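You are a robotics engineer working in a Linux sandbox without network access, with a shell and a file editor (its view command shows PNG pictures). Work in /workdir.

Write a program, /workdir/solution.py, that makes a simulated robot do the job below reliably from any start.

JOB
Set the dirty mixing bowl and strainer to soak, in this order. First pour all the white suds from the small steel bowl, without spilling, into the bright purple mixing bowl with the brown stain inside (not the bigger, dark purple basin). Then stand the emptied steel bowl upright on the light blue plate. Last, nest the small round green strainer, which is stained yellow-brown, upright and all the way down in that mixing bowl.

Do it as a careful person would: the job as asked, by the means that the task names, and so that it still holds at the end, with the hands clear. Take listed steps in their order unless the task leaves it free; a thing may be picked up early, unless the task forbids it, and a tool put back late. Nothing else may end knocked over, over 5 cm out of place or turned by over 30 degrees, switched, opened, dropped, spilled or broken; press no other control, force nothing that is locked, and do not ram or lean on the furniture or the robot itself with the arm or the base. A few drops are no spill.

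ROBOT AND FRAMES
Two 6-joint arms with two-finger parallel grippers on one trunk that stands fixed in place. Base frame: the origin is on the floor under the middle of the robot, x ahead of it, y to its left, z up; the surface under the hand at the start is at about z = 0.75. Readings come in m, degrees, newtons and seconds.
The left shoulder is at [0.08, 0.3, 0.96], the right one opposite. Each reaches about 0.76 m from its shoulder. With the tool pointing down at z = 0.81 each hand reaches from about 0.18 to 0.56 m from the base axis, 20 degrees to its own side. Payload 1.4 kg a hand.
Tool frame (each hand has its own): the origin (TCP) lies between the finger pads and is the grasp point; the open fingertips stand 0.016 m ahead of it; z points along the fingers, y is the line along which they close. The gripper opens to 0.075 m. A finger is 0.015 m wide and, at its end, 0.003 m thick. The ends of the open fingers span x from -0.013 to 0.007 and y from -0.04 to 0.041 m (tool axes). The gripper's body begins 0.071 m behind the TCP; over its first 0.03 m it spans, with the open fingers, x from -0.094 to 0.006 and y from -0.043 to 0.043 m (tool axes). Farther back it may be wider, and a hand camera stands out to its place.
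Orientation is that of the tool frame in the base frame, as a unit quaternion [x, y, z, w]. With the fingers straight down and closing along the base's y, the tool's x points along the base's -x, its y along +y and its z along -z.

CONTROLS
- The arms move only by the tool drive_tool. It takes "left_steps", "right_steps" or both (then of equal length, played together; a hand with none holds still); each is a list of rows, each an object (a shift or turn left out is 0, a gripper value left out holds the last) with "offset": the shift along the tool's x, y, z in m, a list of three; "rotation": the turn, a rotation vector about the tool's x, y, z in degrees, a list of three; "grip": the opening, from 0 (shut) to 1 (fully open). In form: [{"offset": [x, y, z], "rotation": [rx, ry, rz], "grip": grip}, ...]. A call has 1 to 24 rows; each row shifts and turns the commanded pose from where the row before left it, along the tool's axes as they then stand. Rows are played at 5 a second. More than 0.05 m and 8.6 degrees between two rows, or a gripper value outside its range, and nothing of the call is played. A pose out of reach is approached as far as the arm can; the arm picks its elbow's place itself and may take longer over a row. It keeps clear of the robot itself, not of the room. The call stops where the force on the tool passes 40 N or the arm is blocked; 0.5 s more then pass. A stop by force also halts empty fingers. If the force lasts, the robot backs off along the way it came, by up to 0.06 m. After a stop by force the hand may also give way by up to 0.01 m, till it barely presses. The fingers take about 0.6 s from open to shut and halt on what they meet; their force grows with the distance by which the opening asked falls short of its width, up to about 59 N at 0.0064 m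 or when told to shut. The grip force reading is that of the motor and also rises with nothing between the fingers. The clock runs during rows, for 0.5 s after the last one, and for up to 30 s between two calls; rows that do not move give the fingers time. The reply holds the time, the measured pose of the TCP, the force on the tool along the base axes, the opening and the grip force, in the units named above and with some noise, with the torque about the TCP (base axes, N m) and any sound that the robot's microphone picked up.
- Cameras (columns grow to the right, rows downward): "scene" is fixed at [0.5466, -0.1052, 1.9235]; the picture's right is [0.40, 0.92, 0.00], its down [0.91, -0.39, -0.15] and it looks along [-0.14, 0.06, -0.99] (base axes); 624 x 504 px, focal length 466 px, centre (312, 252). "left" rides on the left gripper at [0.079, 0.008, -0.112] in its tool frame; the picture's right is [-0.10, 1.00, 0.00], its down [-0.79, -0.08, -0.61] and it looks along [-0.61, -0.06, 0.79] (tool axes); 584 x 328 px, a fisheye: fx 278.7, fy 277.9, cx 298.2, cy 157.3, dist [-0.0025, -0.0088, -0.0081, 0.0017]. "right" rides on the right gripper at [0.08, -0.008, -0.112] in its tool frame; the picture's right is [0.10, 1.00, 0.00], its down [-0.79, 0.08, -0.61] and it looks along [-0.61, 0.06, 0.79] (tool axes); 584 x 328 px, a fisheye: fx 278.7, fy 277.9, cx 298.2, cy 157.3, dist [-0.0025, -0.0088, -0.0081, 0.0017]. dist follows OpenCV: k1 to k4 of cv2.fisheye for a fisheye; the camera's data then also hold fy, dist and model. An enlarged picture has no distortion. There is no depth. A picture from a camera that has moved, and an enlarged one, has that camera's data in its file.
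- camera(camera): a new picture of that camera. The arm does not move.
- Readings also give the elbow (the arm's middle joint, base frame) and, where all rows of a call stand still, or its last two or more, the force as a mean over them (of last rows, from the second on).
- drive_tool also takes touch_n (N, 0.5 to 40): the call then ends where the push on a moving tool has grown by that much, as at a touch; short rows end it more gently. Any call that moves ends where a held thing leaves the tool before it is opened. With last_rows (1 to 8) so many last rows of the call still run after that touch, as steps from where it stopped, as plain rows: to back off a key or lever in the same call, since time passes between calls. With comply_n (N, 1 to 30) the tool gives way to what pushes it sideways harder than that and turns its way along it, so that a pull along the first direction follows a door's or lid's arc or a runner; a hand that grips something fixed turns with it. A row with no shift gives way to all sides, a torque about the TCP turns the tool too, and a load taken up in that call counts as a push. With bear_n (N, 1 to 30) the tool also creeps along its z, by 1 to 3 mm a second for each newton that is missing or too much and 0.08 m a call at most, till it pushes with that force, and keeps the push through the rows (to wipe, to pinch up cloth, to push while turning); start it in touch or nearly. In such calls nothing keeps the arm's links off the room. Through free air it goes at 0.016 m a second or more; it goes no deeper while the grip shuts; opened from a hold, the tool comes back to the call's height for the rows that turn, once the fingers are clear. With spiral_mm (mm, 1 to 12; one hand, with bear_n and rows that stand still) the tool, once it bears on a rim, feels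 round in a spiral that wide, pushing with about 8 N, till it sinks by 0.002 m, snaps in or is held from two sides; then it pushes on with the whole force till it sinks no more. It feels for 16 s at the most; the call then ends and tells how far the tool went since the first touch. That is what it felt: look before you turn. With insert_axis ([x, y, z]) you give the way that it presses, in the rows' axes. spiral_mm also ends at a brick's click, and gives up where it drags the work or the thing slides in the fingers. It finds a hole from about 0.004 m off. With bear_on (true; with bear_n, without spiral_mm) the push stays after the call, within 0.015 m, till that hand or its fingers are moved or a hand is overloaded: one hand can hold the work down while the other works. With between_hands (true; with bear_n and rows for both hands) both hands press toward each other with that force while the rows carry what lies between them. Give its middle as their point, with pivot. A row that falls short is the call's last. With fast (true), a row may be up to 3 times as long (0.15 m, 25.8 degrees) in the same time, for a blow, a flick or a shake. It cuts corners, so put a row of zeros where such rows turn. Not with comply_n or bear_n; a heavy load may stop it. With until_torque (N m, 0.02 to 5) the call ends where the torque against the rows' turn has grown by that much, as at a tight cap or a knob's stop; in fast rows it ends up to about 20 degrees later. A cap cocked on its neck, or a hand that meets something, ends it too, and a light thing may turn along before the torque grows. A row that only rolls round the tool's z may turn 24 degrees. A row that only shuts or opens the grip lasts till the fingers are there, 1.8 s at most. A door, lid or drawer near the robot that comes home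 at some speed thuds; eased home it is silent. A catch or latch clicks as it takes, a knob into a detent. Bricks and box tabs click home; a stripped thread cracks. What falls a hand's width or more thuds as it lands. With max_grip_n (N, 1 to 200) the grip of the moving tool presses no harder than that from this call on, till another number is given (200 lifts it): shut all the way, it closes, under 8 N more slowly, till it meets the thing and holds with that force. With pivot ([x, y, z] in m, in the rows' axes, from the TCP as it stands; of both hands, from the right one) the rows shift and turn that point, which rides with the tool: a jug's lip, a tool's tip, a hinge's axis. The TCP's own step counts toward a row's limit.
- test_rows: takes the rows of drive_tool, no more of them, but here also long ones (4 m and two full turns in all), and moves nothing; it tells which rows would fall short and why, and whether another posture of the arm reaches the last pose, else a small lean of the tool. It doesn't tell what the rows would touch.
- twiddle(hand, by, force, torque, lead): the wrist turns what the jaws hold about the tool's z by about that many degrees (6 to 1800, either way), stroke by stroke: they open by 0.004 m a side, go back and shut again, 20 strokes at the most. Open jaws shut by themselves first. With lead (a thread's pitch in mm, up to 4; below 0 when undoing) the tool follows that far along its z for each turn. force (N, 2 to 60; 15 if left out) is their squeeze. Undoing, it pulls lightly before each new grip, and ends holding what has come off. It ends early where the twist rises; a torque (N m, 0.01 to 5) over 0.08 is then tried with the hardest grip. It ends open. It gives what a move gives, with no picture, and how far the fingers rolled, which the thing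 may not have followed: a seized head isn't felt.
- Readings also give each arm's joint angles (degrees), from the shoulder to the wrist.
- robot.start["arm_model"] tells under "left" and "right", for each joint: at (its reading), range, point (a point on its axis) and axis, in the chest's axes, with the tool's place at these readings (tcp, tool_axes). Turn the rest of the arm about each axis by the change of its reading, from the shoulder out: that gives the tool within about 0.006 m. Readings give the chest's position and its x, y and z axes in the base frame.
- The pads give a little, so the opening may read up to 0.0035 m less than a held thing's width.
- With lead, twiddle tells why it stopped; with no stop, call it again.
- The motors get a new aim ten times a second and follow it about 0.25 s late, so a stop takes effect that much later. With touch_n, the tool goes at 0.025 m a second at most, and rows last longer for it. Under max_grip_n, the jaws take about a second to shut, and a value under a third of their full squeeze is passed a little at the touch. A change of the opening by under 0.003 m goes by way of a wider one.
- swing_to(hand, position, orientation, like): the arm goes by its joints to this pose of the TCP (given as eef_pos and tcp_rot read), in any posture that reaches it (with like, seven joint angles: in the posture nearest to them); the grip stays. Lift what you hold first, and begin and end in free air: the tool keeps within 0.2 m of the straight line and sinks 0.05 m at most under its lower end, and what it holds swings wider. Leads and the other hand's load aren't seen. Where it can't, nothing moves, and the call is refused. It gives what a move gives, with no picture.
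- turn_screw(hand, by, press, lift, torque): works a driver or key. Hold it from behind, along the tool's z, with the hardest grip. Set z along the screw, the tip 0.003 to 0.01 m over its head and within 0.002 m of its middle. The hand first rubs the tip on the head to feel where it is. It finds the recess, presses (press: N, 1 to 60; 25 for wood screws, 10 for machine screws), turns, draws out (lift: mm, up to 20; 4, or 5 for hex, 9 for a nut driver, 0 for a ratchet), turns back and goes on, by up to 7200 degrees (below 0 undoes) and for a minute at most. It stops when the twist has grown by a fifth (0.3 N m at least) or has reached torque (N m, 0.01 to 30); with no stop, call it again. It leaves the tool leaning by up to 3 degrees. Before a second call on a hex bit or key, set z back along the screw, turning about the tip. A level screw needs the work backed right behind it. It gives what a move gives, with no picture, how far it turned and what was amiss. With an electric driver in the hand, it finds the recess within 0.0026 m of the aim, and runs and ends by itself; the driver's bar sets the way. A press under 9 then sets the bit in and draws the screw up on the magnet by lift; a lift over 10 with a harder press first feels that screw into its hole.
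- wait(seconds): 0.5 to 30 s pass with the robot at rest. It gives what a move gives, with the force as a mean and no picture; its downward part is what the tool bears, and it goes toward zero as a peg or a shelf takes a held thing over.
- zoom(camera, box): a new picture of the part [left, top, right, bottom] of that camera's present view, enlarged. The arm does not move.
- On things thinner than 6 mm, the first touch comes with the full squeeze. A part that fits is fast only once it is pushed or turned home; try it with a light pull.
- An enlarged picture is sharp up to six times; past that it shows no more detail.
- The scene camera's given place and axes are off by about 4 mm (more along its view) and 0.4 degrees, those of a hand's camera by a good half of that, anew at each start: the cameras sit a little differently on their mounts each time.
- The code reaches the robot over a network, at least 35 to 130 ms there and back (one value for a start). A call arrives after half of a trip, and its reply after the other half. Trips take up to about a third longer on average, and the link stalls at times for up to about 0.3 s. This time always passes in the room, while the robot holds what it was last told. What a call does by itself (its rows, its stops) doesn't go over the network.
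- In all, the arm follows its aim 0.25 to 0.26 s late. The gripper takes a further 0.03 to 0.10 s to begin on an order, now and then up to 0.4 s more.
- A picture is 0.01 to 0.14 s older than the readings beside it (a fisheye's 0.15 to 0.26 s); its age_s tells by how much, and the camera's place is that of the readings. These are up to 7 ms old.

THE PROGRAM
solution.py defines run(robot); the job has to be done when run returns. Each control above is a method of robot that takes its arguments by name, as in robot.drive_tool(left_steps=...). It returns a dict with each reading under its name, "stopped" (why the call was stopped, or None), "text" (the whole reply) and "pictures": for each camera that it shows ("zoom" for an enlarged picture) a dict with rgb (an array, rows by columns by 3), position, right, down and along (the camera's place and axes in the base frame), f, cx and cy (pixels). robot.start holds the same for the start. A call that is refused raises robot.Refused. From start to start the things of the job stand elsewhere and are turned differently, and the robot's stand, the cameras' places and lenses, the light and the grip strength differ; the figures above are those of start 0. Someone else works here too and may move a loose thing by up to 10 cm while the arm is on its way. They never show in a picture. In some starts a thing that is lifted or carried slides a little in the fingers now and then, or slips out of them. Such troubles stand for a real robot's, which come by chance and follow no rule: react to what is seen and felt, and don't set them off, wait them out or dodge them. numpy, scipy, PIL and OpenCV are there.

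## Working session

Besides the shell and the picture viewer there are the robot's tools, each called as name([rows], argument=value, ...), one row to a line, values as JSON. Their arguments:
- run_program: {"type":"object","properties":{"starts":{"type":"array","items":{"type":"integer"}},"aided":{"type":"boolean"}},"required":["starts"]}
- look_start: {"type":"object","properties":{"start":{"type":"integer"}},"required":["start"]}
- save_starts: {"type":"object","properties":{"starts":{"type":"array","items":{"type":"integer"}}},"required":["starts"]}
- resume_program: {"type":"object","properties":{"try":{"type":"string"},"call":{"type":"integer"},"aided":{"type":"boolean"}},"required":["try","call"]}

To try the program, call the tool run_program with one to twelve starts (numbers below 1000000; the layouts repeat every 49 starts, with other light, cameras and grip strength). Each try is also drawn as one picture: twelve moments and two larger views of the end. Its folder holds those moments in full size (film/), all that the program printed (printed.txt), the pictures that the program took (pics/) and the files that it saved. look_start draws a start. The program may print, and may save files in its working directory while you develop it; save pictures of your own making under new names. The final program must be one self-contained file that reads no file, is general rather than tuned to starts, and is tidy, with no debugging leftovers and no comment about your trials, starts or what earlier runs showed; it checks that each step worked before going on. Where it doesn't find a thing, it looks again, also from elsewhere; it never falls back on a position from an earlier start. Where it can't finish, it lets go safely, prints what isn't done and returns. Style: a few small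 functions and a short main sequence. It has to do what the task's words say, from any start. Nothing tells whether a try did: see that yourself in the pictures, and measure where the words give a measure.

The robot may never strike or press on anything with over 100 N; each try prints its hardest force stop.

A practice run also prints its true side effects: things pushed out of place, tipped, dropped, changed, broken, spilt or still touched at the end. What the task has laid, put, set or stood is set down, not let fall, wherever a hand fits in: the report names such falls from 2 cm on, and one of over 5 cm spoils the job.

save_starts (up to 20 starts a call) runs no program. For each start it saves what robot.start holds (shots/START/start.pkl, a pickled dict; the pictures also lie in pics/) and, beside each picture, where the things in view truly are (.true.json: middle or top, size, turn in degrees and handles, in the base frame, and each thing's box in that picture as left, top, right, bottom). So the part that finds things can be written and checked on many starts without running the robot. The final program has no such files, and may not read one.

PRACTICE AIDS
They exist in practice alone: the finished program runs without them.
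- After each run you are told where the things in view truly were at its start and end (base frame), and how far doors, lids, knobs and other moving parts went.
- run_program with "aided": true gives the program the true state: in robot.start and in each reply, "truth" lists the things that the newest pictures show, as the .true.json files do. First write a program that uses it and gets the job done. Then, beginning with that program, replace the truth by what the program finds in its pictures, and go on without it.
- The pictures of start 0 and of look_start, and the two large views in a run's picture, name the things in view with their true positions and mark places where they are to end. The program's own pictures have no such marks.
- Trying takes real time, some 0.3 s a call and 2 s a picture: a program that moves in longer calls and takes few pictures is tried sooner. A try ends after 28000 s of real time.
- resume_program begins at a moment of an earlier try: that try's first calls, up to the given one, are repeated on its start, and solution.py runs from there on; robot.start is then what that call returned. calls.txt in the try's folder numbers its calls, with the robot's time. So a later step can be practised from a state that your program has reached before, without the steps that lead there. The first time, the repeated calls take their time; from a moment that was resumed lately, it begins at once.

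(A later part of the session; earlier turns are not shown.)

run_program(starts=[18,2,20,21,22,23,24,25,26,27,28,29], aided=true)

```text
start 18: the program ran to its end; ended at 197 s after 141 calls; force stops 0; side effects: none; picture: runs/013_start18/film.png
truly, at the start (base frame, m): sauce bowl middle [0.512, -0.347, 0.773], turned -37.0 degrees; mixing bowl middle [0.452, -0.081, 0.799], turned -86.0 degrees; deep plate middle [0.426, 0.228, 0.765], turned -164.0 degrees; deep strainer middle [0.731, -0.065, 0.792], turned 105.0 degrees; purple bowl top [0.452, -0.081, 0.754], turned -86.0 degrees; rinsing basin middle [0.425, 0.605, 0.803], turned -90.0 degrees
truly, at the end (base frame, m): sauce bowl middle [0.423, 0.23, 0.777], turned -33.0 degrees; mixing bowl middle [0.451, -0.08, 0.799], turned -84.0 degrees; deep plate middle [0.426, 0.228, 0.765], turned -164.0 degrees; deep strainer middle [0.451, -0.08, 0.797], turned 103.0 degrees; purple bowl top [0.451, -0.08, 0.754], turned -84.0 degrees; rinsing basin middle [0.425, 0.605, 0.803], turned -90.0 degrees
[66] white 0.9583333333333334 stain 0.0
[108] seated [-0.004  0.003  0.021] [-0.408  0.557]
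[123] Mishap: the strainer has been moved
[183] seated [ 0.    -0.018  0.004] [-0.413 -2.337]
[196] Done.

start 2: the program ran to its end; ended at 210 s after 174 calls; force stops 1, the hardest at 40 N; side effects: none; picture: runs/013_start2/film.png
truly, at the start (base frame, m): sauce bowl middle [0.461, -0.277, 0.773], turned 66.0 degrees; mixing bowl middle [0.484, -0.034, 0.799], turned 91.0 degrees; deep plate middle [0.496, 0.279, 0.765], turned -109.0 degrees; deep strainer middle [0.722, -0.001, 0.792], turned 71.0 degrees; purple bowl top [0.484, -0.034, 0.754], turned 91.0 degrees; rinsing basin middle [0.425, 0.655, 0.803], turned -90.0 degrees
truly, at the end (base frame, m): sauce bowl middle [0.497, 0.281, 0.777], turned 105.0 degrees; mixing bowl middle [0.485, -0.031, 0.799], turned 93.0 degrees; deep plate middle [0.496, 0.279, 0.765], turned -109.0 degrees; deep strainer middle [0.485, -0.031, 0.796], turned 30.0 degrees; purple bowl top [0.485, -0.031, 0.754], turned 93.0 degrees; rinsing basin middle [0.425, 0.655, 0.803], turned -90.0 degrees
e hardest at 40 N']
[132] rests_on/survey/park/travel ['stops so far: 1, the hardest at 40 N']
[136] nest_strainer/take/open ['stops so far: 1, the hardest at 40 N']
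[141] nest_strainer/take ['stops so far: 1, the hardest at 40 N']
[144] nest_strainer/take/pinch/move ['stops so far: 1, the hardest at 40 N']
[146] nest_strainer/take/pinch/move ['stops so far: 1, the hardest at 40 N']
[147] nest_strainer/take/pinch/move ['stops so far: 1, the hardest at 40 N']
[147] Mishap: the hand does not see the strainer where it should be
[148] back_off/open ['stops so far: 1, the hardest at 40 N']
[150] back_off ['stops so far: 1, the hardest at 40 N']
[152] back_off/rise ['stops so far: 1, the hardest at 40 N']
[156] rests_on/survey/park/travel ['stops so far: 1, the hardest at 40 N']
[158] nest_strainer/take/open ['stops so far: 1, the hardest at 40 N']
[163] nest_strainer/take ['stops so far: 1, the hardest at 40 N']
[166] nest_strainer/take/pinch/move ['stops so far: 1, the hardest at 40 N']
[168] nest_strainer/take/pinch/move ['stops so far: 1, the hardest at 40 N']
[169] nest_strainer/take/pinch/move ['stops so far: 1, the hardest at 40 N']
[171] nest_strainer/take/pinch/move ['stops so far: 1, the hardest at 40 N']
[172] nest_strainer/take/pinch/move ['stops so far: 1, the hardest at 40 N']
[173] nest_strainer/take/pinch/shut ['stops so far: 1, the hardest at 40 N']
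[176] nest_strainer/take/rise ['stops so far: 1, the hardest at 40 N']
[179] nest_strainer/take/rise ['stops so far: 1, the hardest at 40 N']
[182] nest_strainer/set_down/travel ['stops so far: 1, the hardest at 40 N']
[186] nest_strainer/set_down/move ['stops so far: 1, the hardest at 40 N']
[189] nest_strainer/set_down/move ['stops so far: 1, the hardest at 40 N']
[190] nest_strainer/set_down/move ['stops so far: 1, the hardest at 40 N']
[192] nest_strainer/set_down/move ['stops so far: 1, the hardest at 40 N']
[194] nest_strainer/set_down/move ['stops so far: 1, the hardest at 40 N']
[195] nest_strainer/set_down/move ['stops so far: 1, the hardest at 40 N']
[197] nest_strainer/set_down/let_go/open ['stops so far: 1, the hardest at 40 N']
[200] nest_strainer/set_down/let_go ['stops so far: 1, the hardest at 40 N']
[200] seated [ 0.001  0.001 -0.006] [ 1.772 -0.719]
[202] nest_strainer/set_down/rise ['stops so far: 1, the hardest at 40 N']
[207] rests_on/survey/park/travel ['stops so far: 1, the hardest at 40 N']
[210] rests_on/survey/park/travel ['stops so far: 1, the hardest at 40 N']
[210] Done.

start 20: the program ran to its end; ended at 220 s after 168 calls; force stops 0; side effects: none; picture: runs/013_start20/film.png
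truly, at the start (base frame, m): sauce bowl middle [0.516, -0.234, 0.773], turned -134.0 degrees; mixing bowl middle [0.427, 0.014, 0.799], turned 91.0 degrees; deep plate middle [0.514, 0.333, 0.765], turned 17.0 degrees; deep strainer middle [0.72, 0.047, 0.792], turned -74.0 degrees; purple bowl top [0.427, 0.014, 0.754], turned 91.0 degrees; rinsing basin middle [0.425, 0.705, 0.803], turned -90.0 degrees
truly, at the end (base frame, m): sauce bowl middle [0.513, 0.341, 0.777], turned -120.0 degrees; mixing bowl middle [0.427, 0.021, 0.799], turned 92.0 degrees; deep plate middle [0.514, 0.333, 0.765], turned 17.0 degrees; deep strainer middle [0.427, 0.021, 0.797], turned -148.0 degrees; purple bowl top [0.427, 0.021, 0.754], turned 92.0 degrees; rinsing basin middle [0.425, 0.705, 0.803], turned -90.0 degrees
[17] Mishap: the steel bowl has been moved
[80] white 1.0 stain 0.0
[128] seated [-0.001  0.008  0.021] [-0.063  0.333]
[150] Mishap: the hand does not see the strainer where it should be
[210] seated [ 0.001  0.    -0.005] [ 1.56  -1.614]
[220] Done.

start 21: the program ran to its end; ended at 164 s after 127 calls; force stops 0; side effects: none; picture: runs/013_start21/film.png
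truly, at the start (base frame, m): sauce bowl middle [0.378, -0.295, 0.773], turned -46.0 degrees; mixing bowl middle [0.453, -0.035, 0.799], turned 96.0 degrees; deep plate middle [0.5, 0.25, 0.765], turned -90.0 degrees; deep strainer middle [0.68, 0.08, 0.792], turned -90.0 degrees; purple bowl top [0.453, -0.035, 0.754], turned 96.0 degrees; rinsing basin middle [0.425, 0.655, 0.803], turned -90.0 degrees
truly, at the end (base frame, m): sauce bowl middle [0.498, 0.248, 0.777], turned -113.0 degrees; mixing bowl middle [0.452, -0.028, 0.799], turned 98.0 degrees; deep plate middle [0.5, 0.25, 0.765], turned -90.0 degrees; deep strainer middle [0.452, -0.028, 0.796], turned -147.0 degrees; purple bowl top [0.452, -0.028, 0.754], turned 98.0 degrees
[62] white 1.0 stain 0.0
[104] seated [-0.003  0.     0.022] [ 0.055 -0.511]
[158] seated [ 0.002  0.001 -0.006] [ 2.076 -0.697]
[164] Done.

start 22: the program ran to its end; ended at 174 s after 134 calls; force stops 0; side effects: none; picture: runs/013_start22/film.png
truly, at the start (base frame, m): sauce bowl middle [0.51, -0.32, 0.773], turned 164.0 degrees; mixing bowl middle [0.45, -0.086, 0.799], turned -89.0 degrees; deep plate middle [0.431, 0.262, 0.765], turned 82.0 degrees; deep strainer middle [0.728, -0.086, 0.792], turned -17.0 degrees; purple bowl top [0.45, -0.086, 0.754], turned -89.0 degrees; rinsing basin middle [0.425, 0.605, 0.803], turned -90.0 degrees
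truly, at the end (base frame, m): sauce bowl middle [0.432, 0.268, 0.777], turned 165.0 degrees; mixing bowl middle [0.447, -0.087, 0.799], turned -88.0 degrees; deep plate middle [0.431, 0.262, 0.765], turned 82.0 degrees; deep strainer middle [0.448, -0.086, 0.796], turned -21.0 degrees; purple bowl top [0.447, -0.087, 0.754], turned -88.0 degrees; rinsing basin middle [0.425, 0.605, 0.803], turned -90.0 degrees
[65] white 0.6916666666666667 stain 0.0
[113] seated [0.    0.007 0.022] [-0.332 -0.16 ]
[168] seated [ 0.001 -0.003 -0.006] [ 1.778 -1.517]
[174] Done.

start 23: the program ran to its end; ended at 162 s after 124 calls; force stops 0; side effects: none; picture: runs/013_start23/film.png
truly, at the start (base frame, m): sauce bowl middle [0.409, -0.322, 0.773], turned 77.0 degrees; mixing bowl middle [0.436, -0.038, 0.799], turned -95.0 degrees; deep plate middle [0.43, 0.234, 0.765], turned -93.0 degrees; deep strainer middle [0.706, -0.043, 0.792], turned 9.0 degrees; purple bowl top [0.436, -0.038, 0.754], turned -95.0 degrees; rinsing basin middle [0.425, 0.655, 0.803], turned -90.0 degrees
truly, at the end (base frame, m): sauce bowl middle [0.433, 0.242, 0.777], turned 106.0 degrees; mixing bowl middle [0.434, -0.037, 0.799], turned -93.0 degrees; deep plate middle [0.43, 0.234, 0.765], turned -93.0 degrees; deep strainer middle [0.435, -0.037, 0.796], turned 41.0 degrees; purple bowl top [0.434, -0.037, 0.754], turned -93.0 degrees
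[64] white 0.7083333333333334 stain 0.0
[104] seated [0.002 0.007 0.021] [-0.467  0.677]
[156] seated [ 0.002 -0.    -0.007] [1.841 0.378]
[162] Done.

start 24: the program ran to its end; ended at 143 s after 106 calls; force stops 0; side effects: none; picture: runs/013_start24/film.png
truly, at the start (base frame, m): sauce bowl middle [0.375, -0.253, 0.773], turned 84.0 degrees; mixing bowl middle [0.458, 0.051, 0.799], turned -33.0 degrees; deep plate middle [0.529, 0.412, 0.765], turned 98.0 degrees; deep strainer middle [0.741, 0.085, 0.792], turned 176.0 degrees; purple bowl top [0.458, 0.051, 0.754], turned -33.0 degrees; rinsing basin middle [0.425, 0.705, 0.803], turned -90.0 degrees
truly, at the end (base frame, m): sauce bowl middle [0.524, 0.419, 0.777], turned 93.0 degrees; mixing bowl middle [0.459, 0.058, 0.799], turned -30.0 degrees; deep plate middle [0.529, 0.412, 0.765], turned 98.0 degrees; deep strainer middle [0.459, 0.058, 0.796], turned 130.0 degrees; purple bowl top [0.459, 0.058, 0.754], turned -30.0 degrees
[65] white 0.525 stain 0.0
[83] seated [-0.008  0.011  0.023] [0.944 0.732]
[136] seated [ 0.001  0.001 -0.006] [ 1.879 -1.286]
[143] Done.

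start 25: the program ran to its end; ended at 163 s after 126 calls; force stops 0; side effects: none; picture: runs/013_start25/film.png
truly, at the start (base frame, m): sauce bowl middle [0.39, -0.324, 0.773], turned 0.0 degrees; mixing bowl middle [0.455, -0.035, 0.799], turned -175.0 degrees; deep plate middle [0.385, 0.289, 0.765], turned 2.0 degrees; deep strainer middle [0.68, 0.08, 0.792], turned -90.0 degrees; purple bowl top [0.455, -0.035, 0.754], turned -175.0 degrees; rinsing basin middle [0.425, 0.655, 0.803], turned -90.0 degrees
truly, at the end (base frame, m): sauce bowl middle [0.389, 0.291, 0.777], turned -82.0 degrees; mixing bowl middle [0.449, -0.027, 0.799], turned -175.0 degrees; deep plate middle [0.385, 0.289, 0.765], turned 2.0 degrees; deep strainer middle [0.449, -0.028, 0.796], turned -154.0 degrees; purple bowl top [0.449, -0.027, 0.754], turned -175.0 degrees
[61] white 0.9333333333333333 stain 0.0
[103] seated [0.004 0.002 0.021] [-0.197  0.789]
[157] seated [ 0.003  0.    -0.006] [ 1.809 -0.276]
[163] Done.

start 26: the program ran to its end; ended at 164 s after 129 calls; force stops 0; side effects: none; picture: runs/013_start26/film.png
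truly, at the start (base frame, m): sauce bowl middle [0.583, -0.321, 0.773], turned 117.0 degrees; mixing bowl middle [0.474, -0.109, 0.799], turned -170.0 degrees; deep plate middle [0.529, 0.238, 0.765], turned 25.0 degrees; deep strainer middle [0.737, -0.056, 0.792], turned 5.0 degrees; purple bowl top [0.474, -0.109, 0.754], turned -170.0 degrees; rinsing basin middle [0.525, 0.555, 0.803], turned -90.0 degrees
truly, at the end (base frame, m): sauce bowl middle [0.527, 0.246, 0.777], turned 122.0 degrees; mixing bowl middle [0.473, -0.109, 0.799], turned -169.0 degrees; deep plate middle [0.529, 0.238, 0.765], turned 25.0 degrees; deep strainer middle [0.473, -0.109, 0.796], turned -13.0 degrees; purple bowl top [0.473, -0.109, 0.754], turned -169.0 degrees
[63] white 0.6833333333333333 stain 0.0
[107] seated [-0.003  0.008  0.021] [-0.095 -0.207]
[159] seated [ 0.002 -0.003 -0.007] [ 1.459 -0.666]
[164] Done.

start 27: the program ran to its end; ended at 166 s after 131 calls; force stops 0; side effects: none; picture: runs/013_start27/film.png
truly, at the start (base frame, m): sauce bowl middle [0.389, -0.264, 0.773], turned -152.0 degrees; mixing bowl middle [0.407, -0.045, 0.799], turned 101.0 degrees; deep plate middle [0.458, 0.308, 0.765], turned 60.0 degrees; deep strainer middle [0.711, -0.031, 0.792], turned 85.0 degrees; purple bowl top [0.407, -0.045, 0.754], turned 101.0 degrees; rinsing basin middle [0.425, 0.655, 0.803], turned -90.0 degrees
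truly, at the end (base frame, m): sauce bowl middle [0.461, 0.319, 0.777], turned 142.0 degrees; mixing bowl middle [0.407, -0.05, 0.799], turned 97.0 degrees; deep plate middle [0.458, 0.308, 0.765], turned 60.0 degrees; deep strainer middle [0.406, -0.05, 0.797], turned 128.0 degrees; purple bowl top [0.407, -0.05, 0.754], turned 97.0 degrees
[59] white 0.75 stain 0.0
[106] seated [0.003 0.011 0.021] [0.199 0.276]
[160] seated [ 0.002 -0.001 -0.006] [1.367 1.658]
[166] Done.

start 28: the program ran to its end; ended at 167 s after 125 calls; force stops 0; side effects: none; picture: runs/013_start28/film.png
truly, at the start (base frame, m): sauce bowl middle [0.384, -0.246, 0.773], turned -91.0 degrees; mixing bowl middle [0.444, -0.012, 0.799], turned 100.0 degrees; deep plate middle [0.431, 0.293, 0.765], turned 14.0 degrees; deep strainer middle [0.749, 0.008, 0.792], turned 87.0 degrees; purple bowl top [0.444, -0.012, 0.754], turned 100.0 degrees; rinsing basin middle [0.475, 0.655, 0.803], turned -90.0 degrees
truly, at the end (base frame, m): sauce bowl middle [0.43, 0.302, 0.777], turned -162.0 degrees; mixing bowl middle [0.443, -0.008, 0.799], turned 99.0 degrees; deep plate middle [0.431, 0.293, 0.765], turned 14.0 degrees; deep strainer middle [0.444, -0.009, 0.796], turned 33.0 degrees; purple bowl top [0.443, -0.008, 0.754], turned 99.0 degrees
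[61] white 0.925 stain 0.0
[105] seated [-0.002  0.01   0.021] [-0.554  0.549]
[161] seated [-0.001  0.002 -0.004] [ 1.922 -1.665]
[167] Done.

start 29: the program ran to its end; ended at 187 s after 137 calls; force stops 0; side effects: none; picture: runs/013_start29/film.png
truly, at the start (base frame, m): sauce bowl middle [0.45, -0.403, 0.773], turned -57.0 degrees; mixing bowl middle [0.482, -0.167, 0.799], turned -48.0 degrees; deep plate middle [0.412, 0.268, 0.765], turned -154.0 degrees; deep strainer middle [0.756, -0.058, 0.792], turned -175.0 degrees; purple bowl top [0.482, -0.167, 0.754], turned -48.0 degrees; rinsing basin middle [0.425, 0.605, 0.803], turned -90.0 degrees
truly, at the end (base frame, m): sauce bowl middle [0.411, 0.265, 0.777], turned -44.0 degrees; mixing bowl middle [0.479, -0.156, 0.799], turned -43.0 degrees; deep plate middle [0.412, 0.268, 0.765], turned -154.0 degrees; deep strainer middle [0.479, -0.156, 0.797], turned 173.0 degrees; purple bowl top [0.479, -0.156, 0.754], turned -43.0 degrees; rinsing basin middle [0.425, 0.605, 0.803], turned -90.0 degrees
[65] white 0.7083333333333334 stain 0.0
[112] seated [ 0.001 -0.002  0.021] [ 0.531 -0.395]
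[178] seated [-0.     0.    -0.005] [ 1.185 -2.237]
[187] Done.
```

```bash
cd /workdir && ls && wc -l src/*.py && cat src/a_geometry.py src/b_motion.py
```

```text
build.sh
core.py
exp
pics
runs
shots
solution.py
src
src_v1
start0
tools
view
  136 src/a_geometry.py
  131 src/b_motion.py
  109 src/c_vision.py
   90 src/d_plan.py
  334 src/e_job.py
  800 total
"""Pour the suds into the mixing bowl, stand the steel bowl on the plate, nest the strainer.

Poses are 4 x 4 matrices in the base frame, often stacked in arrays. A dish's frame lies in the
middle of its rim with z up; a "hold" is the pose of the tool in the frame of the dish it pinches.
"""
from collections import namedtuple
from functools import lru_cache

import cv2
import numpy as np
from scipy.spatial.transform import Rotation, Slerp

Dish = namedtuple("Dish", "name radius foot height lean")
STEEL = Dish("steel bowl", 0.052, 0.038, 0.047, 17)
MIXING = Dish("mixing bowl", 0.107, 0.058, 0.097, 24)
PLATE = Dish("plate", 0.116, 0.068, 0.031, 55)
STRAINER = Dish("strainer", 0.088, 0.053, 0.084, 22)

COUNTER = 0.75
OPENING = 0.045
SIDE = {"left": 1, "right": -1}
X, Y, Z = range(3)
RING = np.array([(np.cos(a), np.sin(a), 0) for a in np.radians(np.arange(0, 360, 6))])
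inv = np.linalg.inv


# ---------------------------------------------------------------- the arm's geometry

UPPER_ARM, FOREARM, FOREARM_CRANK = 0.264, 0.2522, 13.76
JOINT_LOW = np.array([-140, -88, 14, -88, -80, -118])
JOINT_HIGH = np.array([140, 118, 175, 88, 80, 118])
BEAM_MIDDLE, BEAM_HALF = np.array([0.06, 0, 0.86]), np.array([0.12, 0.42, 0.035])


def shift(x=0.0, y=0.0, z=0.0):
    offset = np.stack(np.broadcast_arrays(x, y, z), -1)
    pose = np.tile(np.eye(4), offset.shape[:-1] + (1, 1))
    pose[..., :3, 3] = offset
    return pose


def turn(axis, degrees):
    angle, i, j = np.radians(degrees), (axis + 1) % 3, (axis + 2) % 3
    pose = np.tile(np.eye(4), np.shape(angle) + (1, 1))
    pose[..., i, i] = pose[..., j, j] = np.cos(angle)
    pose[..., j, i], pose[..., i, j] = np.sin(angle), -np.sin(angle)
    return pose


def carried(pose, points):
    """The points (n x 3), given in the frames `pose`, in the outer frame."""
    return points @ np.swapaxes(pose[..., :3, :3], -1, -2) + pose[..., None, :3, 3]


def shoulder(hand):
    return shift(0.06, 0.3 * SIDE[hand], 0.96)


WRIST_TO_TOOL = shift(0.1663, 0, -0.044) @ turn(Y, 90)


def tool_pose(hand, joints):
    swivel, lift, elbow, pitch, yaw, roll = np.moveaxis(np.asarray(joints, float), -1, 0)
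    return (shoulder(hand) @ turn(Z, swivel) @ shift(0.02) @ turn(Y, lift) @ shift(z=UPPER_ARM)
            @ turn(Y, elbow - 90) @ shift(0.245, 0, 0.06) @ turn(Y, pitch) @ shift(0.074)
            @ turn(Z, yaw) @ turn(X, roll) @ WRIST_TO_TOOL)


def joints_for(hand, pose):
    """Joint angles for tool poses, and how many metres of reach are to spare."""
    wrist = inv(shoulder(hand)) @ pose @ inv(WRIST_TO_TOOL)
    swivel = np.degrees(np.arctan2(wrist[..., 1, 3], wrist[..., 0, 3]))
    wrist = turn(Z, -swivel) @ wrist
    slope = np.arctan2(-wrist[..., 2, 0], wrist[..., 0, 0])
    yaw = np.arcsin(np.clip(wrist[..., 1, 0], -1, 1))
    roll = np.arctan2(-wrist[..., 1, 2], wrist[..., 1, 1])
    out = wrist[..., 0, 3] - 0.02 - 0.074 * np.cos(slope)
    up = wrist[..., 2, 3] + 0.074 * np.sin(slope)
    span = np.hypot(out, up)
    bend = np.arccos(np.clip((span**2 - UPPER_ARM**2 - FOREARM**2) / (2 * UPPER_ARM * FOREARM), -1, 1))
    lift = np.arctan2(out, up) - np.arctan2(FOREARM * np.sin(bend), UPPER_ARM + FOREARM * np.cos(bend))
    lift, elbow = np.degrees(lift), np.degrees(bend) + FOREARM_CRANK
    pitch = np.degrees(slope) - lift - elbow + 90
    joints = np.stack([swivel, lift, elbow, pitch, np.degrees(yaw), np.degrees(roll)], -1)
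    return joints, UPPER_ARM + FOREARM - span


def hand_balls(gap):
    """Balls (x, y, z, radius in the tool frame) that cover the fingers, gripper and camera."""
    finger = [(0, .002, .011, .006), (-.006, .005, -.004, .009), (-.008, .008, -.024, .013),
              (-.035, .008, -.038, .012), (-.002, .016, -.045, .014), (0, .026, -.061, .014),
              (-.035, .026, -.062, .014), (-.07, .026, -.063, .014)]
    body = [(x, y, -.085, .024) for x in (-.015, -.075) for y in (-.03, .03)]
    body += [(-.044, 0, -.12, .036), (-.044, 0, -.17, .048), (.04, 0, -.122, .012), (.087, 0, -.122, .025)]
    return np.array([(x, s * (y + gap / 2), z, r) for s in (1, -1) for x, y, z, r in finger] + body)


def dish_balls(dish):
    """Points on the rim, the wall and the foot of a dish, as balls in its frame."""
    return np.array([(r * x, r * y, z, 0) for x, y, _ in RING[::5]
                     for r, z in ((dish.radius, 0), ((dish.radius + dish.foot) / 2, -dish.height / 2),
                                  (dish.foot, -dish.height))])


def clearance(pose, balls, dishes, counter=True):
    """Least distance of the balls, riding on the poses, from the beam, dishes and counter."""
    points = carried(pose, balls[:, :3])
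    outside = np.abs(points - BEAM_MIDDLE) - BEAM_HALF
    distance = np.linalg.norm(np.maximum(outside, 0), axis=-1) + np.minimum(outside.max(-1), 0)
    height = points[..., 2] - COUNTER
    if counter:
        distance = np.minimum(distance, height)
    for dish, place in dishes.items():
        out = np.hypot(points[..., 0] - place[0], points[..., 1] - place[1]) - dish.foot
        flare = dish.radius - dish.foot
        along = np.clip((out * flare + height * dish.height) / (flare**2 + dish.height**2), 0, 1)
        distance = np.minimum(distance, np.hypot(out - along * flare, height - along * dish.height))
    return (distance - balls[:, 3]).min(-1)


def arm_room(hand, pose):
    """How far poses are from the arm's limits and from folding onto itself: 0 at a limit, 1 with ample room."""
    joints, spare = joints_for(hand, pose)
    to_limit = np.minimum(joints - JOINT_LOW, JOINT_HIGH - joints).min(-1)
    upper_arm = shoulder(hand) @ turn(Z, joints[..., 0]) @ shift(0.02) @ turn(Y, joints[..., 1])
    balls = hand_balls(OPENING)[[0, 7, 8, 15, -1]]
    points = carried(inv(upper_arm) @ pose, balls[:, :3])
    points[..., 2] -= np.clip(points[..., 2], 0, UPPER_ARM)
    to_upper_arm = (np.linalg.norm(points, axis=-1) - balls[:, 3]).min(-1) - 0.045
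    return np.minimum.reduce([np.where(spare > 0, to_limit / 12, 0), spare / 0.02, to_upper_arm / 0.02])


def room(hand, pose, dishes):
    """Like arm_room, but the hand behind its fingertips must also keep clear of things."""
    balls = hand_balls(OPENING)
    return np.minimum(arm_room(hand, pose), clearance(pose, balls[balls[:, 2] < -0.03], dishes) / 0.022)


# ---------------------------------------------------------------- moving the arms

class Mishap(Exception):
    """A step did not go as it should."""


def apart(a, b):
    """Distance (m) and angle (degrees) between poses."""
    step = inv(a) @ b
    cosine = (np.trace(step[..., :3, :3], axis1=-2, axis2=-1) - 1) / 2
    return np.linalg.norm(step[..., :3, 3], axis=-1), np.degrees(np.arccos(np.clip(cosine, -1, 1)))


def paced(path, speed, spin):
    """Poses, one for each row, that ease along a path at up to `speed` m/s or `spin` degrees/s."""
    length, angle = apart(path[:-1], path[1:])
    effort = np.r_[0, np.cumsum(5 * np.maximum(length / speed, angle / spin) + 1e-6)]
    time = np.linspace(0, 1, int(1.4 * effort[-1]) + 3)
    eased = np.clip(time - 0.4 * np.sin(2 * np.pi * time) / (2 * np.pi), 0, 1) * effort[-1]
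    poses = shift(*(np.interp(eased, effort, path[:, axis, 3]) for axis in range(3)))
    poses[:, :3, :3] = Slerp(effort, Rotation.from_matrix(path[:, :3, :3]))(eased).as_matrix()
    return poses


def rows_through(poses):
    return [{"offset": step[:3, 3].tolist(),
             "rotation": Rotation.from_matrix(step[:3, :3]).as_rotvec(degrees=True).tolist()}
            for step in inv(poses[:-1]) @ poses[1:]]


def levelled(poses, hold):
    """The tool poses, turned just enough to keep the held dish upright."""
    up = (poses @ inv(hold))[..., :3, 2].reshape(-1, 3)
    righting = Rotation.from_quat(np.c_[up[:, 1], -up[:, 0], 0 * up[:, 0], 1 + up[:, 2]]).as_matrix()
    poses = poses.copy()
    poses[..., :3, :3] = righting.reshape(poses.shape[:-2] + (3, 3)) @ poses[..., :3, :3]
    return poses


class Arm:
    """One arm, with the dish that it holds and how."""

    def __init__(self, robot, hand):
        self.robot, self.hand = robot, hand
        self.dish = self.hold = None
        self.read(robot.start)

    def read(self, reply):
        self.pose = shift(*reply[f"{self.hand}_eef_pos"])
        self.pose[:3, :3] = Rotation.from_quat(reply[f"{self.hand}_tcp_rot"]).as_matrix()
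        self.gap = reply[f"{self.hand}_finger_gap"]

    def dish_pose(self):
        return self.pose @ inv(self.hold)

    def drive(self, rows):
        reply = self.robot.drive_tool(**{f"{self.hand}_steps": rows})
        self.read(reply)
        if self.dish and self.gap < 0.0007:
            name, self.dish = self.dish.name, None
            raise Mishap(f"the {name} is not in the {self.hand} hand")
        if reply["stopped"]:
            raise Mishap(f"the {self.hand} arm was stopped: {reply['stopped']}")

    def open(self, gap):
        self.dish = None
        self.drive([{"grip": min(gap / 0.075, 1)}, {}])

    def shut(self, dish, hold):
        self.dish, self.hold = dish, hold
        self.drive([{"grip": 0}, {}])

    def follow(self, path, speed=0.2, spin=40):
        poses = paced(np.array([self.pose, *path]), speed, spin)
        for first in range(0, len(poses) - 1, 23):
            part = poses[first:first + 24]
            self.drive(rows_through(part) + [{}])
            distance, angle = apart(self.pose, part[-1])
            if distance > 0.04 or angle > 15:
                raise Mishap(f"the {self.hand} arm fell short of its way")

    def move(self, goal, speed=0.06, tries=3):
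        """Go straight to a pose, and make up for what the soft joints fall short."""
        for _ in range(tries):
            self.follow([goal], speed)
            distance, angle = apart(self.pose, goal)
            if distance < 0.0025 and angle < 2:
                break

    def reaches(self, path):
        poses = np.array([self.pose, *path])
        poses = poses[np.linspace(0, len(path), min(len(poses), 25)).round().astype(int)]
        return "fall short" not in self.robot.test_rows(**{f"{self.hand}_steps": rows_through(poses)})["text"]

    def follow_one_of(self, paths, *pace):
        """Follow the first of the paths that the robot allows."""
        self.follow(next((path for path in paths if self.reaches(path)), paths[0]), *pace)

    def room_along(self, paths, dishes, counter=True):
        """How much room the arm, the hand and its load have at each pose of the paths."""
        balls = hand_balls(self.gap)
        if self.dish:
            load = dish_balls(self.dish)
            balls = np.vstack([balls, np.c_[carried(inv(self.hold), load[:, :3]), load[:, 3]]])
        return np.minimum(arm_room(self.hand, paths), clearance(paths, balls, dishes, counter) / 0.025)

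    def routes(self, goal, dishes, level=False):
        """Paths by the joints to a pose, more or less arched to clear the dishes: the roomiest first."""
        start, end = joints_for(self.hand, np.array([self.pose, goal]))[0]
        part = np.linspace(0, 1, 41)[:, None]
        arch = np.sin(np.pi * part) ** 0.7 * [0, -1, 0, 0, 0, 0]
        paths = tool_pose(self.hand, [start + part * (end - start) + k * arch for k in (0, 4, 8, 14, 22, 32)])
        if level:
            paths[:, :-1] = levelled(paths[:, :-1], self.hold)
        free = self.room_along(paths, dishes)
        score = np.minimum(free[:, 2:-2], 1).min(-1) + np.minimum(free, 1.5).mean(-1) - 0.02 * np.arange(6)
        return paths[np.argsort(-score)]

    def travel(self, goal, dishes):
        self.follow_one_of(self.routes(goal, dishes))

    def rise(self, height, dishes):
        """Go up, leaning away from whatever is in the way."""
        leans = np.array([(0, 0)] + [(r * x, r * y) for r in (0.3, 0.6, 1.5) for x, y, _ in RING[::5]])
        steps = height * np.array([0.3, 0.65, 1])
        paths = shift(leans[:, :1] * steps, leans[:, 1:] * steps, steps) @ self.pose
        free = np.minimum(self.room_along(paths, dishes, counter=False), 1)
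        score = free.mean(-1) + free.min(-1) - 0.2 * np.hypot(*leans.T)
        self.follow_one_of(paths[np.argsort(-score)], 0.08)
```

```bash
cd /workdir && cat src/c_vision.py src/d_plan.py
```

```text
# ---------------------------------------------------------------- seeing the dishes

HUES = {MIXING: (271, 24, 0.38), PLATE: (199, 12, 0.2), STRAINER: (85, 62, 0.2)}


def ramp(value, low, high):
    return np.clip((value - low) / (high - low), 0, 1)


def blurred(image, sigma):
    return cv2.GaussianBlur(image, (0, 0), sigma)


def slopes(image):
    return [cv2.Sobel(image, cv2.CV_32F, *order, scale=1 / 8) for order in ((1, 0), (0, 1))]


class View:
    """One picture, white-balanced on the counter, in which rims of known size are sought."""

    def __init__(self, picture):
        self.camera, self.close_up = picture, picture.get("model") == "fisheye"
        rgb = picture["rgb"].astype(np.float32) / 255
        value = rgb.max(-1)
        pale = (rgb.min(-1) > 0.7 * value) & (value >= np.percentile(value, 55))
        rgb = blurred(rgb / (np.median(rgb[pale], 0) if pale.any() else 1), 0.7)
        self.hue, self.saturation, self.value = cv2.split(cv2.cvtColor(rgb, cv2.COLOR_RGB2HSV))
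        dx, dy = slopes(np.log(rgb + 0.1))
        energy = (dx * dx + dy * dy).mean(-1) + 0.035**2
        self.lines = np.dstack([(dx * dx - dy * dy).mean(-1), 2 * (dx * dy).mean(-1)]) / energy[..., None]

    @lru_cache(4)
    def colour(self, dish):
        """How much each pixel looks like the dish's plastic, with stains and holes closed."""
        hue, width, saturation = HUES[dish]
        mask = (ramp(width - np.abs(self.hue - hue), 0, 5) * ramp(self.value, 0.1, 0.2)
                * ramp(self.saturation, saturation - 0.08, saturation + 0.08))
        patch = cv2.getStructuringElement(cv2.MORPH_ELLIPSE, (25, 25) if self.close_up else (15, 15))
        return cv2.morphologyEx(mask, cv2.MORPH_CLOSE, patch)

    def pixels(self, points):
        camera = self.camera
        axes = np.array([camera["right"], camera["down"], camera["along"]])
        x, y, z = np.moveaxis((points - camera["position"]) @ axes.T, -1, 0)
        scale = 1 / np.maximum(z, 1e-3)
        if self.close_up:
            off_axis = np.hypot(x, y) + 1e-9
            angle = np.minimum(np.arctan2(off_axis, z), 1.5)
            scale = angle * np.polyval([*camera["dist"][::-1], 1], angle**2) / off_axis
        return camera["cx"] + camera["f"] * scale * x, camera["cy"] + camera.get("fy", camera["f"]) * scale * y

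    def sample(self, image, u, v):
        """The image's values at the pixels, 0 outside of it."""
        padded = cv2.copyMakeBorder(image, 1, 1, 1, 1, cv2.BORDER_CONSTANT)
        return padded[np.clip(v + 1, 0, image.shape[0] + 1).astype(int),
                      np.clip(u + 1, 0, image.shape[1] + 1).astype(int)]

    def rim_match(self, dish, poses, blur, ring=RING):
        """For each pose of a dish, from 0 to about 1, how well the picture shows its rim there."""
        u, v = self.pixels(carried(poses, ring * (dish.radius - 0.0015)))
        nx, ny = np.roll(v, 1, -1) - np.roll(v, -1, -1), np.roll(u, -1, -1) - np.roll(u, 1, -1)
        outward = np.sign((nx * u + ny * v).sum(-1, keepdims=True)) / (np.hypot(nx, ny) + 1e-9)
        nx, ny = nx * outward, ny * outward
        line = self.sample(blurred(self.lines, blur), u, v) * np.sqrt(1 + (blur / 2.2)**2)
        match = line[..., 0] * (nx * nx - ny * ny) + line[..., 1] * 2 * nx * ny
        if dish in HUES:
            u, v = self.pixels(carried(poses, ring * dish.radius))
            step = self.sample(np.dstack(slopes(blurred(self.colour(dish), blur))), u, v)
            match = 0.3 * match - 0.7 * 2.5 * np.hypot(blur, 0.8) * (step[..., 0] * nx + step[..., 1] * ny)
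        sight = self.camera["position"] - poses[:, :3, 3]
        openness = (sight * poses[:, :3, 2]).sum(-1) / np.linalg.norm(sight, axis=-1)
        return match.mean(-1) * ramp(openness, -0.05, 0.2)

    def fit(self, dish, guess, pivot, spread):
        """Best pose near a guess, and its match. `spread`: likely shifts (m) and tilts (degrees)."""
        random = np.random.default_rng(0)
        pivot = shift(*carried(inv(guess), pivot[None])[0])

        def posed(errors):
            x, y, z, roll, pitch = (errors * spread).T
            return guess @ pivot @ shift(x, y, z) @ turn(X, roll) @ turn(Y, pitch) @ inv(pivot)

        errors = random.normal(size=(5000, 5)) * 1.2
        for blur, keep in ((6, 60), (4, 40), (3, 30), (2, 20), (1.5, 15), (1.5, 10), (1.5, 6), (1.5, 1)):
            match = self.rim_match(dish, posed(errors), blur)
            best = np.argsort(0.006 * (errors**2).sum(1) - match)[:keep]
            errors, match = errors[best], match[best]
            if keep > 1:
                parents = errors[random.integers(keep, size=(3, 1200))]
                noise = random.normal(size=(1200, 5)) * random.random((1200, 1)) * 0.07 * blur
                mix = (parents[1] - parents[2]) * random.random((1200, 1)) * (random.random((1200, 1)) < 0.6)
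                errors = np.vstack([errors, parents[0] + mix + noise])
        return posed(errors)[0], match[0]

    def search(self, dish, spots):
        """The pose of a dish that stands on the counter near one of the spots, and its match."""
        poses = shift(*spots.T, COUNTER + dish.height)
        match = self.rim_match(dish, poses, 5 if self.close_up else 2, RING[::3])
        best = np.argsort(-match)[:400]
        poses, match = poses[best], match[best]
        if dish is STEEL:
            def around(image, radius):
                return self.sample(image, *self.pixels(carried(poses, RING * radius))).mean(-1)
            match -= around(self.colour(MIXING) + self.colour(STRAINER), 0.065)
            match -= around(ramp(self.saturation, 0.2, 0.4), 0.035) + around(ramp(self.value, 0.45, 0.25), 0.015) / 2
        guess = poses[np.argmax(match)]
        return self.fit(dish, guess, guess[:3, 3], np.array([0.005, 0.005, 0.001, 0.5, 0.5]))


# ---------------------------------------------------------------- choosing holds and poses

YAWS = turn(Z, np.arange(0, 360, 10))
PINCH_DEPTH = {STEEL: 0.015, STRAINER: 0.005}
PINCH_SLANTS = {STEEL: (32, 22, 42), STRAINER: (15, 0, 30)}
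POUR_TILTS = np.linspace(0, 100, 21)
HAND_OVER = shift(0.45, 0, 0.97)
AMPLE = 0.8


def without(dishes, *left_out):
    return {dish: place for dish, place in dishes.items() if dish not in left_out}


def standing(dish, place):
    return shift(place[0], place[1], COUNTER + dish.height)


def merit(score):
    """A room score, where room beyond what is ample counts for little."""
    return np.minimum(score, AMPLE) + 0.06 * np.minimum(score, 3)


def holds_for(dish, hand):
    """Ways to pinch a dish's wall, with the fingers slanted along it, and a penalty for each."""
    wall = shift(dish.radius - 0.002) @ turn(Y, 180 + dish.lean) @ shift(z=PINCH_DEPTH[dish])
    holds = [wall @ turn(Z, 90 * side * SIDE[hand]) @ turn(Y, -slant)
             for side in (1, -1) for slant in PINCH_SLANTS[dish]]
    crosswise = 0.25 if dish is STEEL else 0
    return np.array(holds), np.array([0, 0.08, 0.12] * 2) + np.repeat([0, crosswise], 3)


def seat(dish, base):
    """Where a dish rests, in the frame of the one that it goes on or into."""
    return shift(z=0.004 + dish.height - base.height)


def placings(hand, target, holds, others, hover):
    """Tool poses (holds x yaws) that bring a dish down to a target from `hover` above, and their merits."""
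    poses = target @ YAWS @ holds[:, None]
    steps = np.array([poses, poses @ shift(z=-0.05), shift(z=hover) @ poses])
    return poses, merit(room(hand, steps, others).min(0)) + 0.03 * np.minimum(arm_room(hand, poses), 3)


def placings_on(hand, dish, base, holds, dishes):
    target = standing(base, dishes[base]) @ seat(dish, base)
    return placings(hand, target, holds, without(dishes, dish, base), base.height + 0.03)


def pours(hand, holds, dishes, tilts):
    """Paths (ways x tilts) that tip the steel bowl about its lip, and their merits (holds x ways)."""
    lips = np.array([180, 150, 210, 120, 240])
    height = MIXING.height + np.interp(tilts, [0, 25, 60, 90], [0.078, 0.06, 0.03, 0.022])
    tipping = shift(-0.008, 0, COUNTER + height) @ turn(Y, tilts) @ shift(-STEEL.radius)
    paths = shift(*dishes[MIXING]) @ YAWS[:, None, None] @ tipping @ turn(Z, lips)[:, None]
    score = room(hand, paths @ holds[:, None, None, None], without(dishes, STEEL)).min(-1)
    return paths.reshape(-1, len(tilts), 4, 4), (merit(score) - 0.001 * np.abs(lips - 180)).reshape(len(holds), -1)


def grasps(dish, dishes, purpose, tips):
    """The best ways to take a standing dish for a purpose: hand, hold, and tool pose in the dish's frame.

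    To reach farther, the hand may come in flatter than the wall, by `tips` degrees: shutting then
    tips the dish up. The dish's place is only roughly known as yet, so this takes spare room.
    """
    options = []
    for hand in SIDE:
        holds, penalty = holds_for(dish, hand)
        flatter = shift(dish.radius) @ turn(Y, tips) @ shift(-dish.radius)
        grasp = YAWS[:, None] @ flatter @ holds[:, None, None] @ shift(z=0.0001 * tips)
        steps = standing(dish, dishes[dish]) @ np.array([grasp, grasp @ shift(z=-0.06)])
        free = room(hand, steps, without(dishes, dish)).min(0)
        if free.max() > 0:
            now, later = merit(free - 0.4) - 0.006 * tips, purpose(hand, holds)[:, None, None]
            score = np.minimum(now, later) + 0.3 * (now + later) - penalty[:, None, None]
            options += [(score[i], hand, holds[i[0]], grasp[i]) for i in zip(*np.nonzero((free > 0) & (later > 0)))]
    return [option[1:] for option in sorted(options, key=lambda option: -option[0])[:40]]


def meeting(giver, hold, taker, dishes):
    """The steel bowl's pose between the hands, and the taker's hold on the opposite wall."""
    holds, penalty = holds_for(STEEL, taker)
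    bowls = HAND_OVER @ YAWS
    free = np.minimum(arm_room(giver, bowls @ hold), arm_room(taker, bowls @ turn(Z, 180) @ holds[:, None]))
    later = placings_on(taker, STEEL, PLATE, holds, dishes)[1].max(-1)
    score = np.minimum(merit(free), later[:, None]) + 0.05 * free - penalty[:, None]
    which, yaw = np.unravel_index(np.argmax(score), score.shape)
    return bowls[yaw], holds[which]
```

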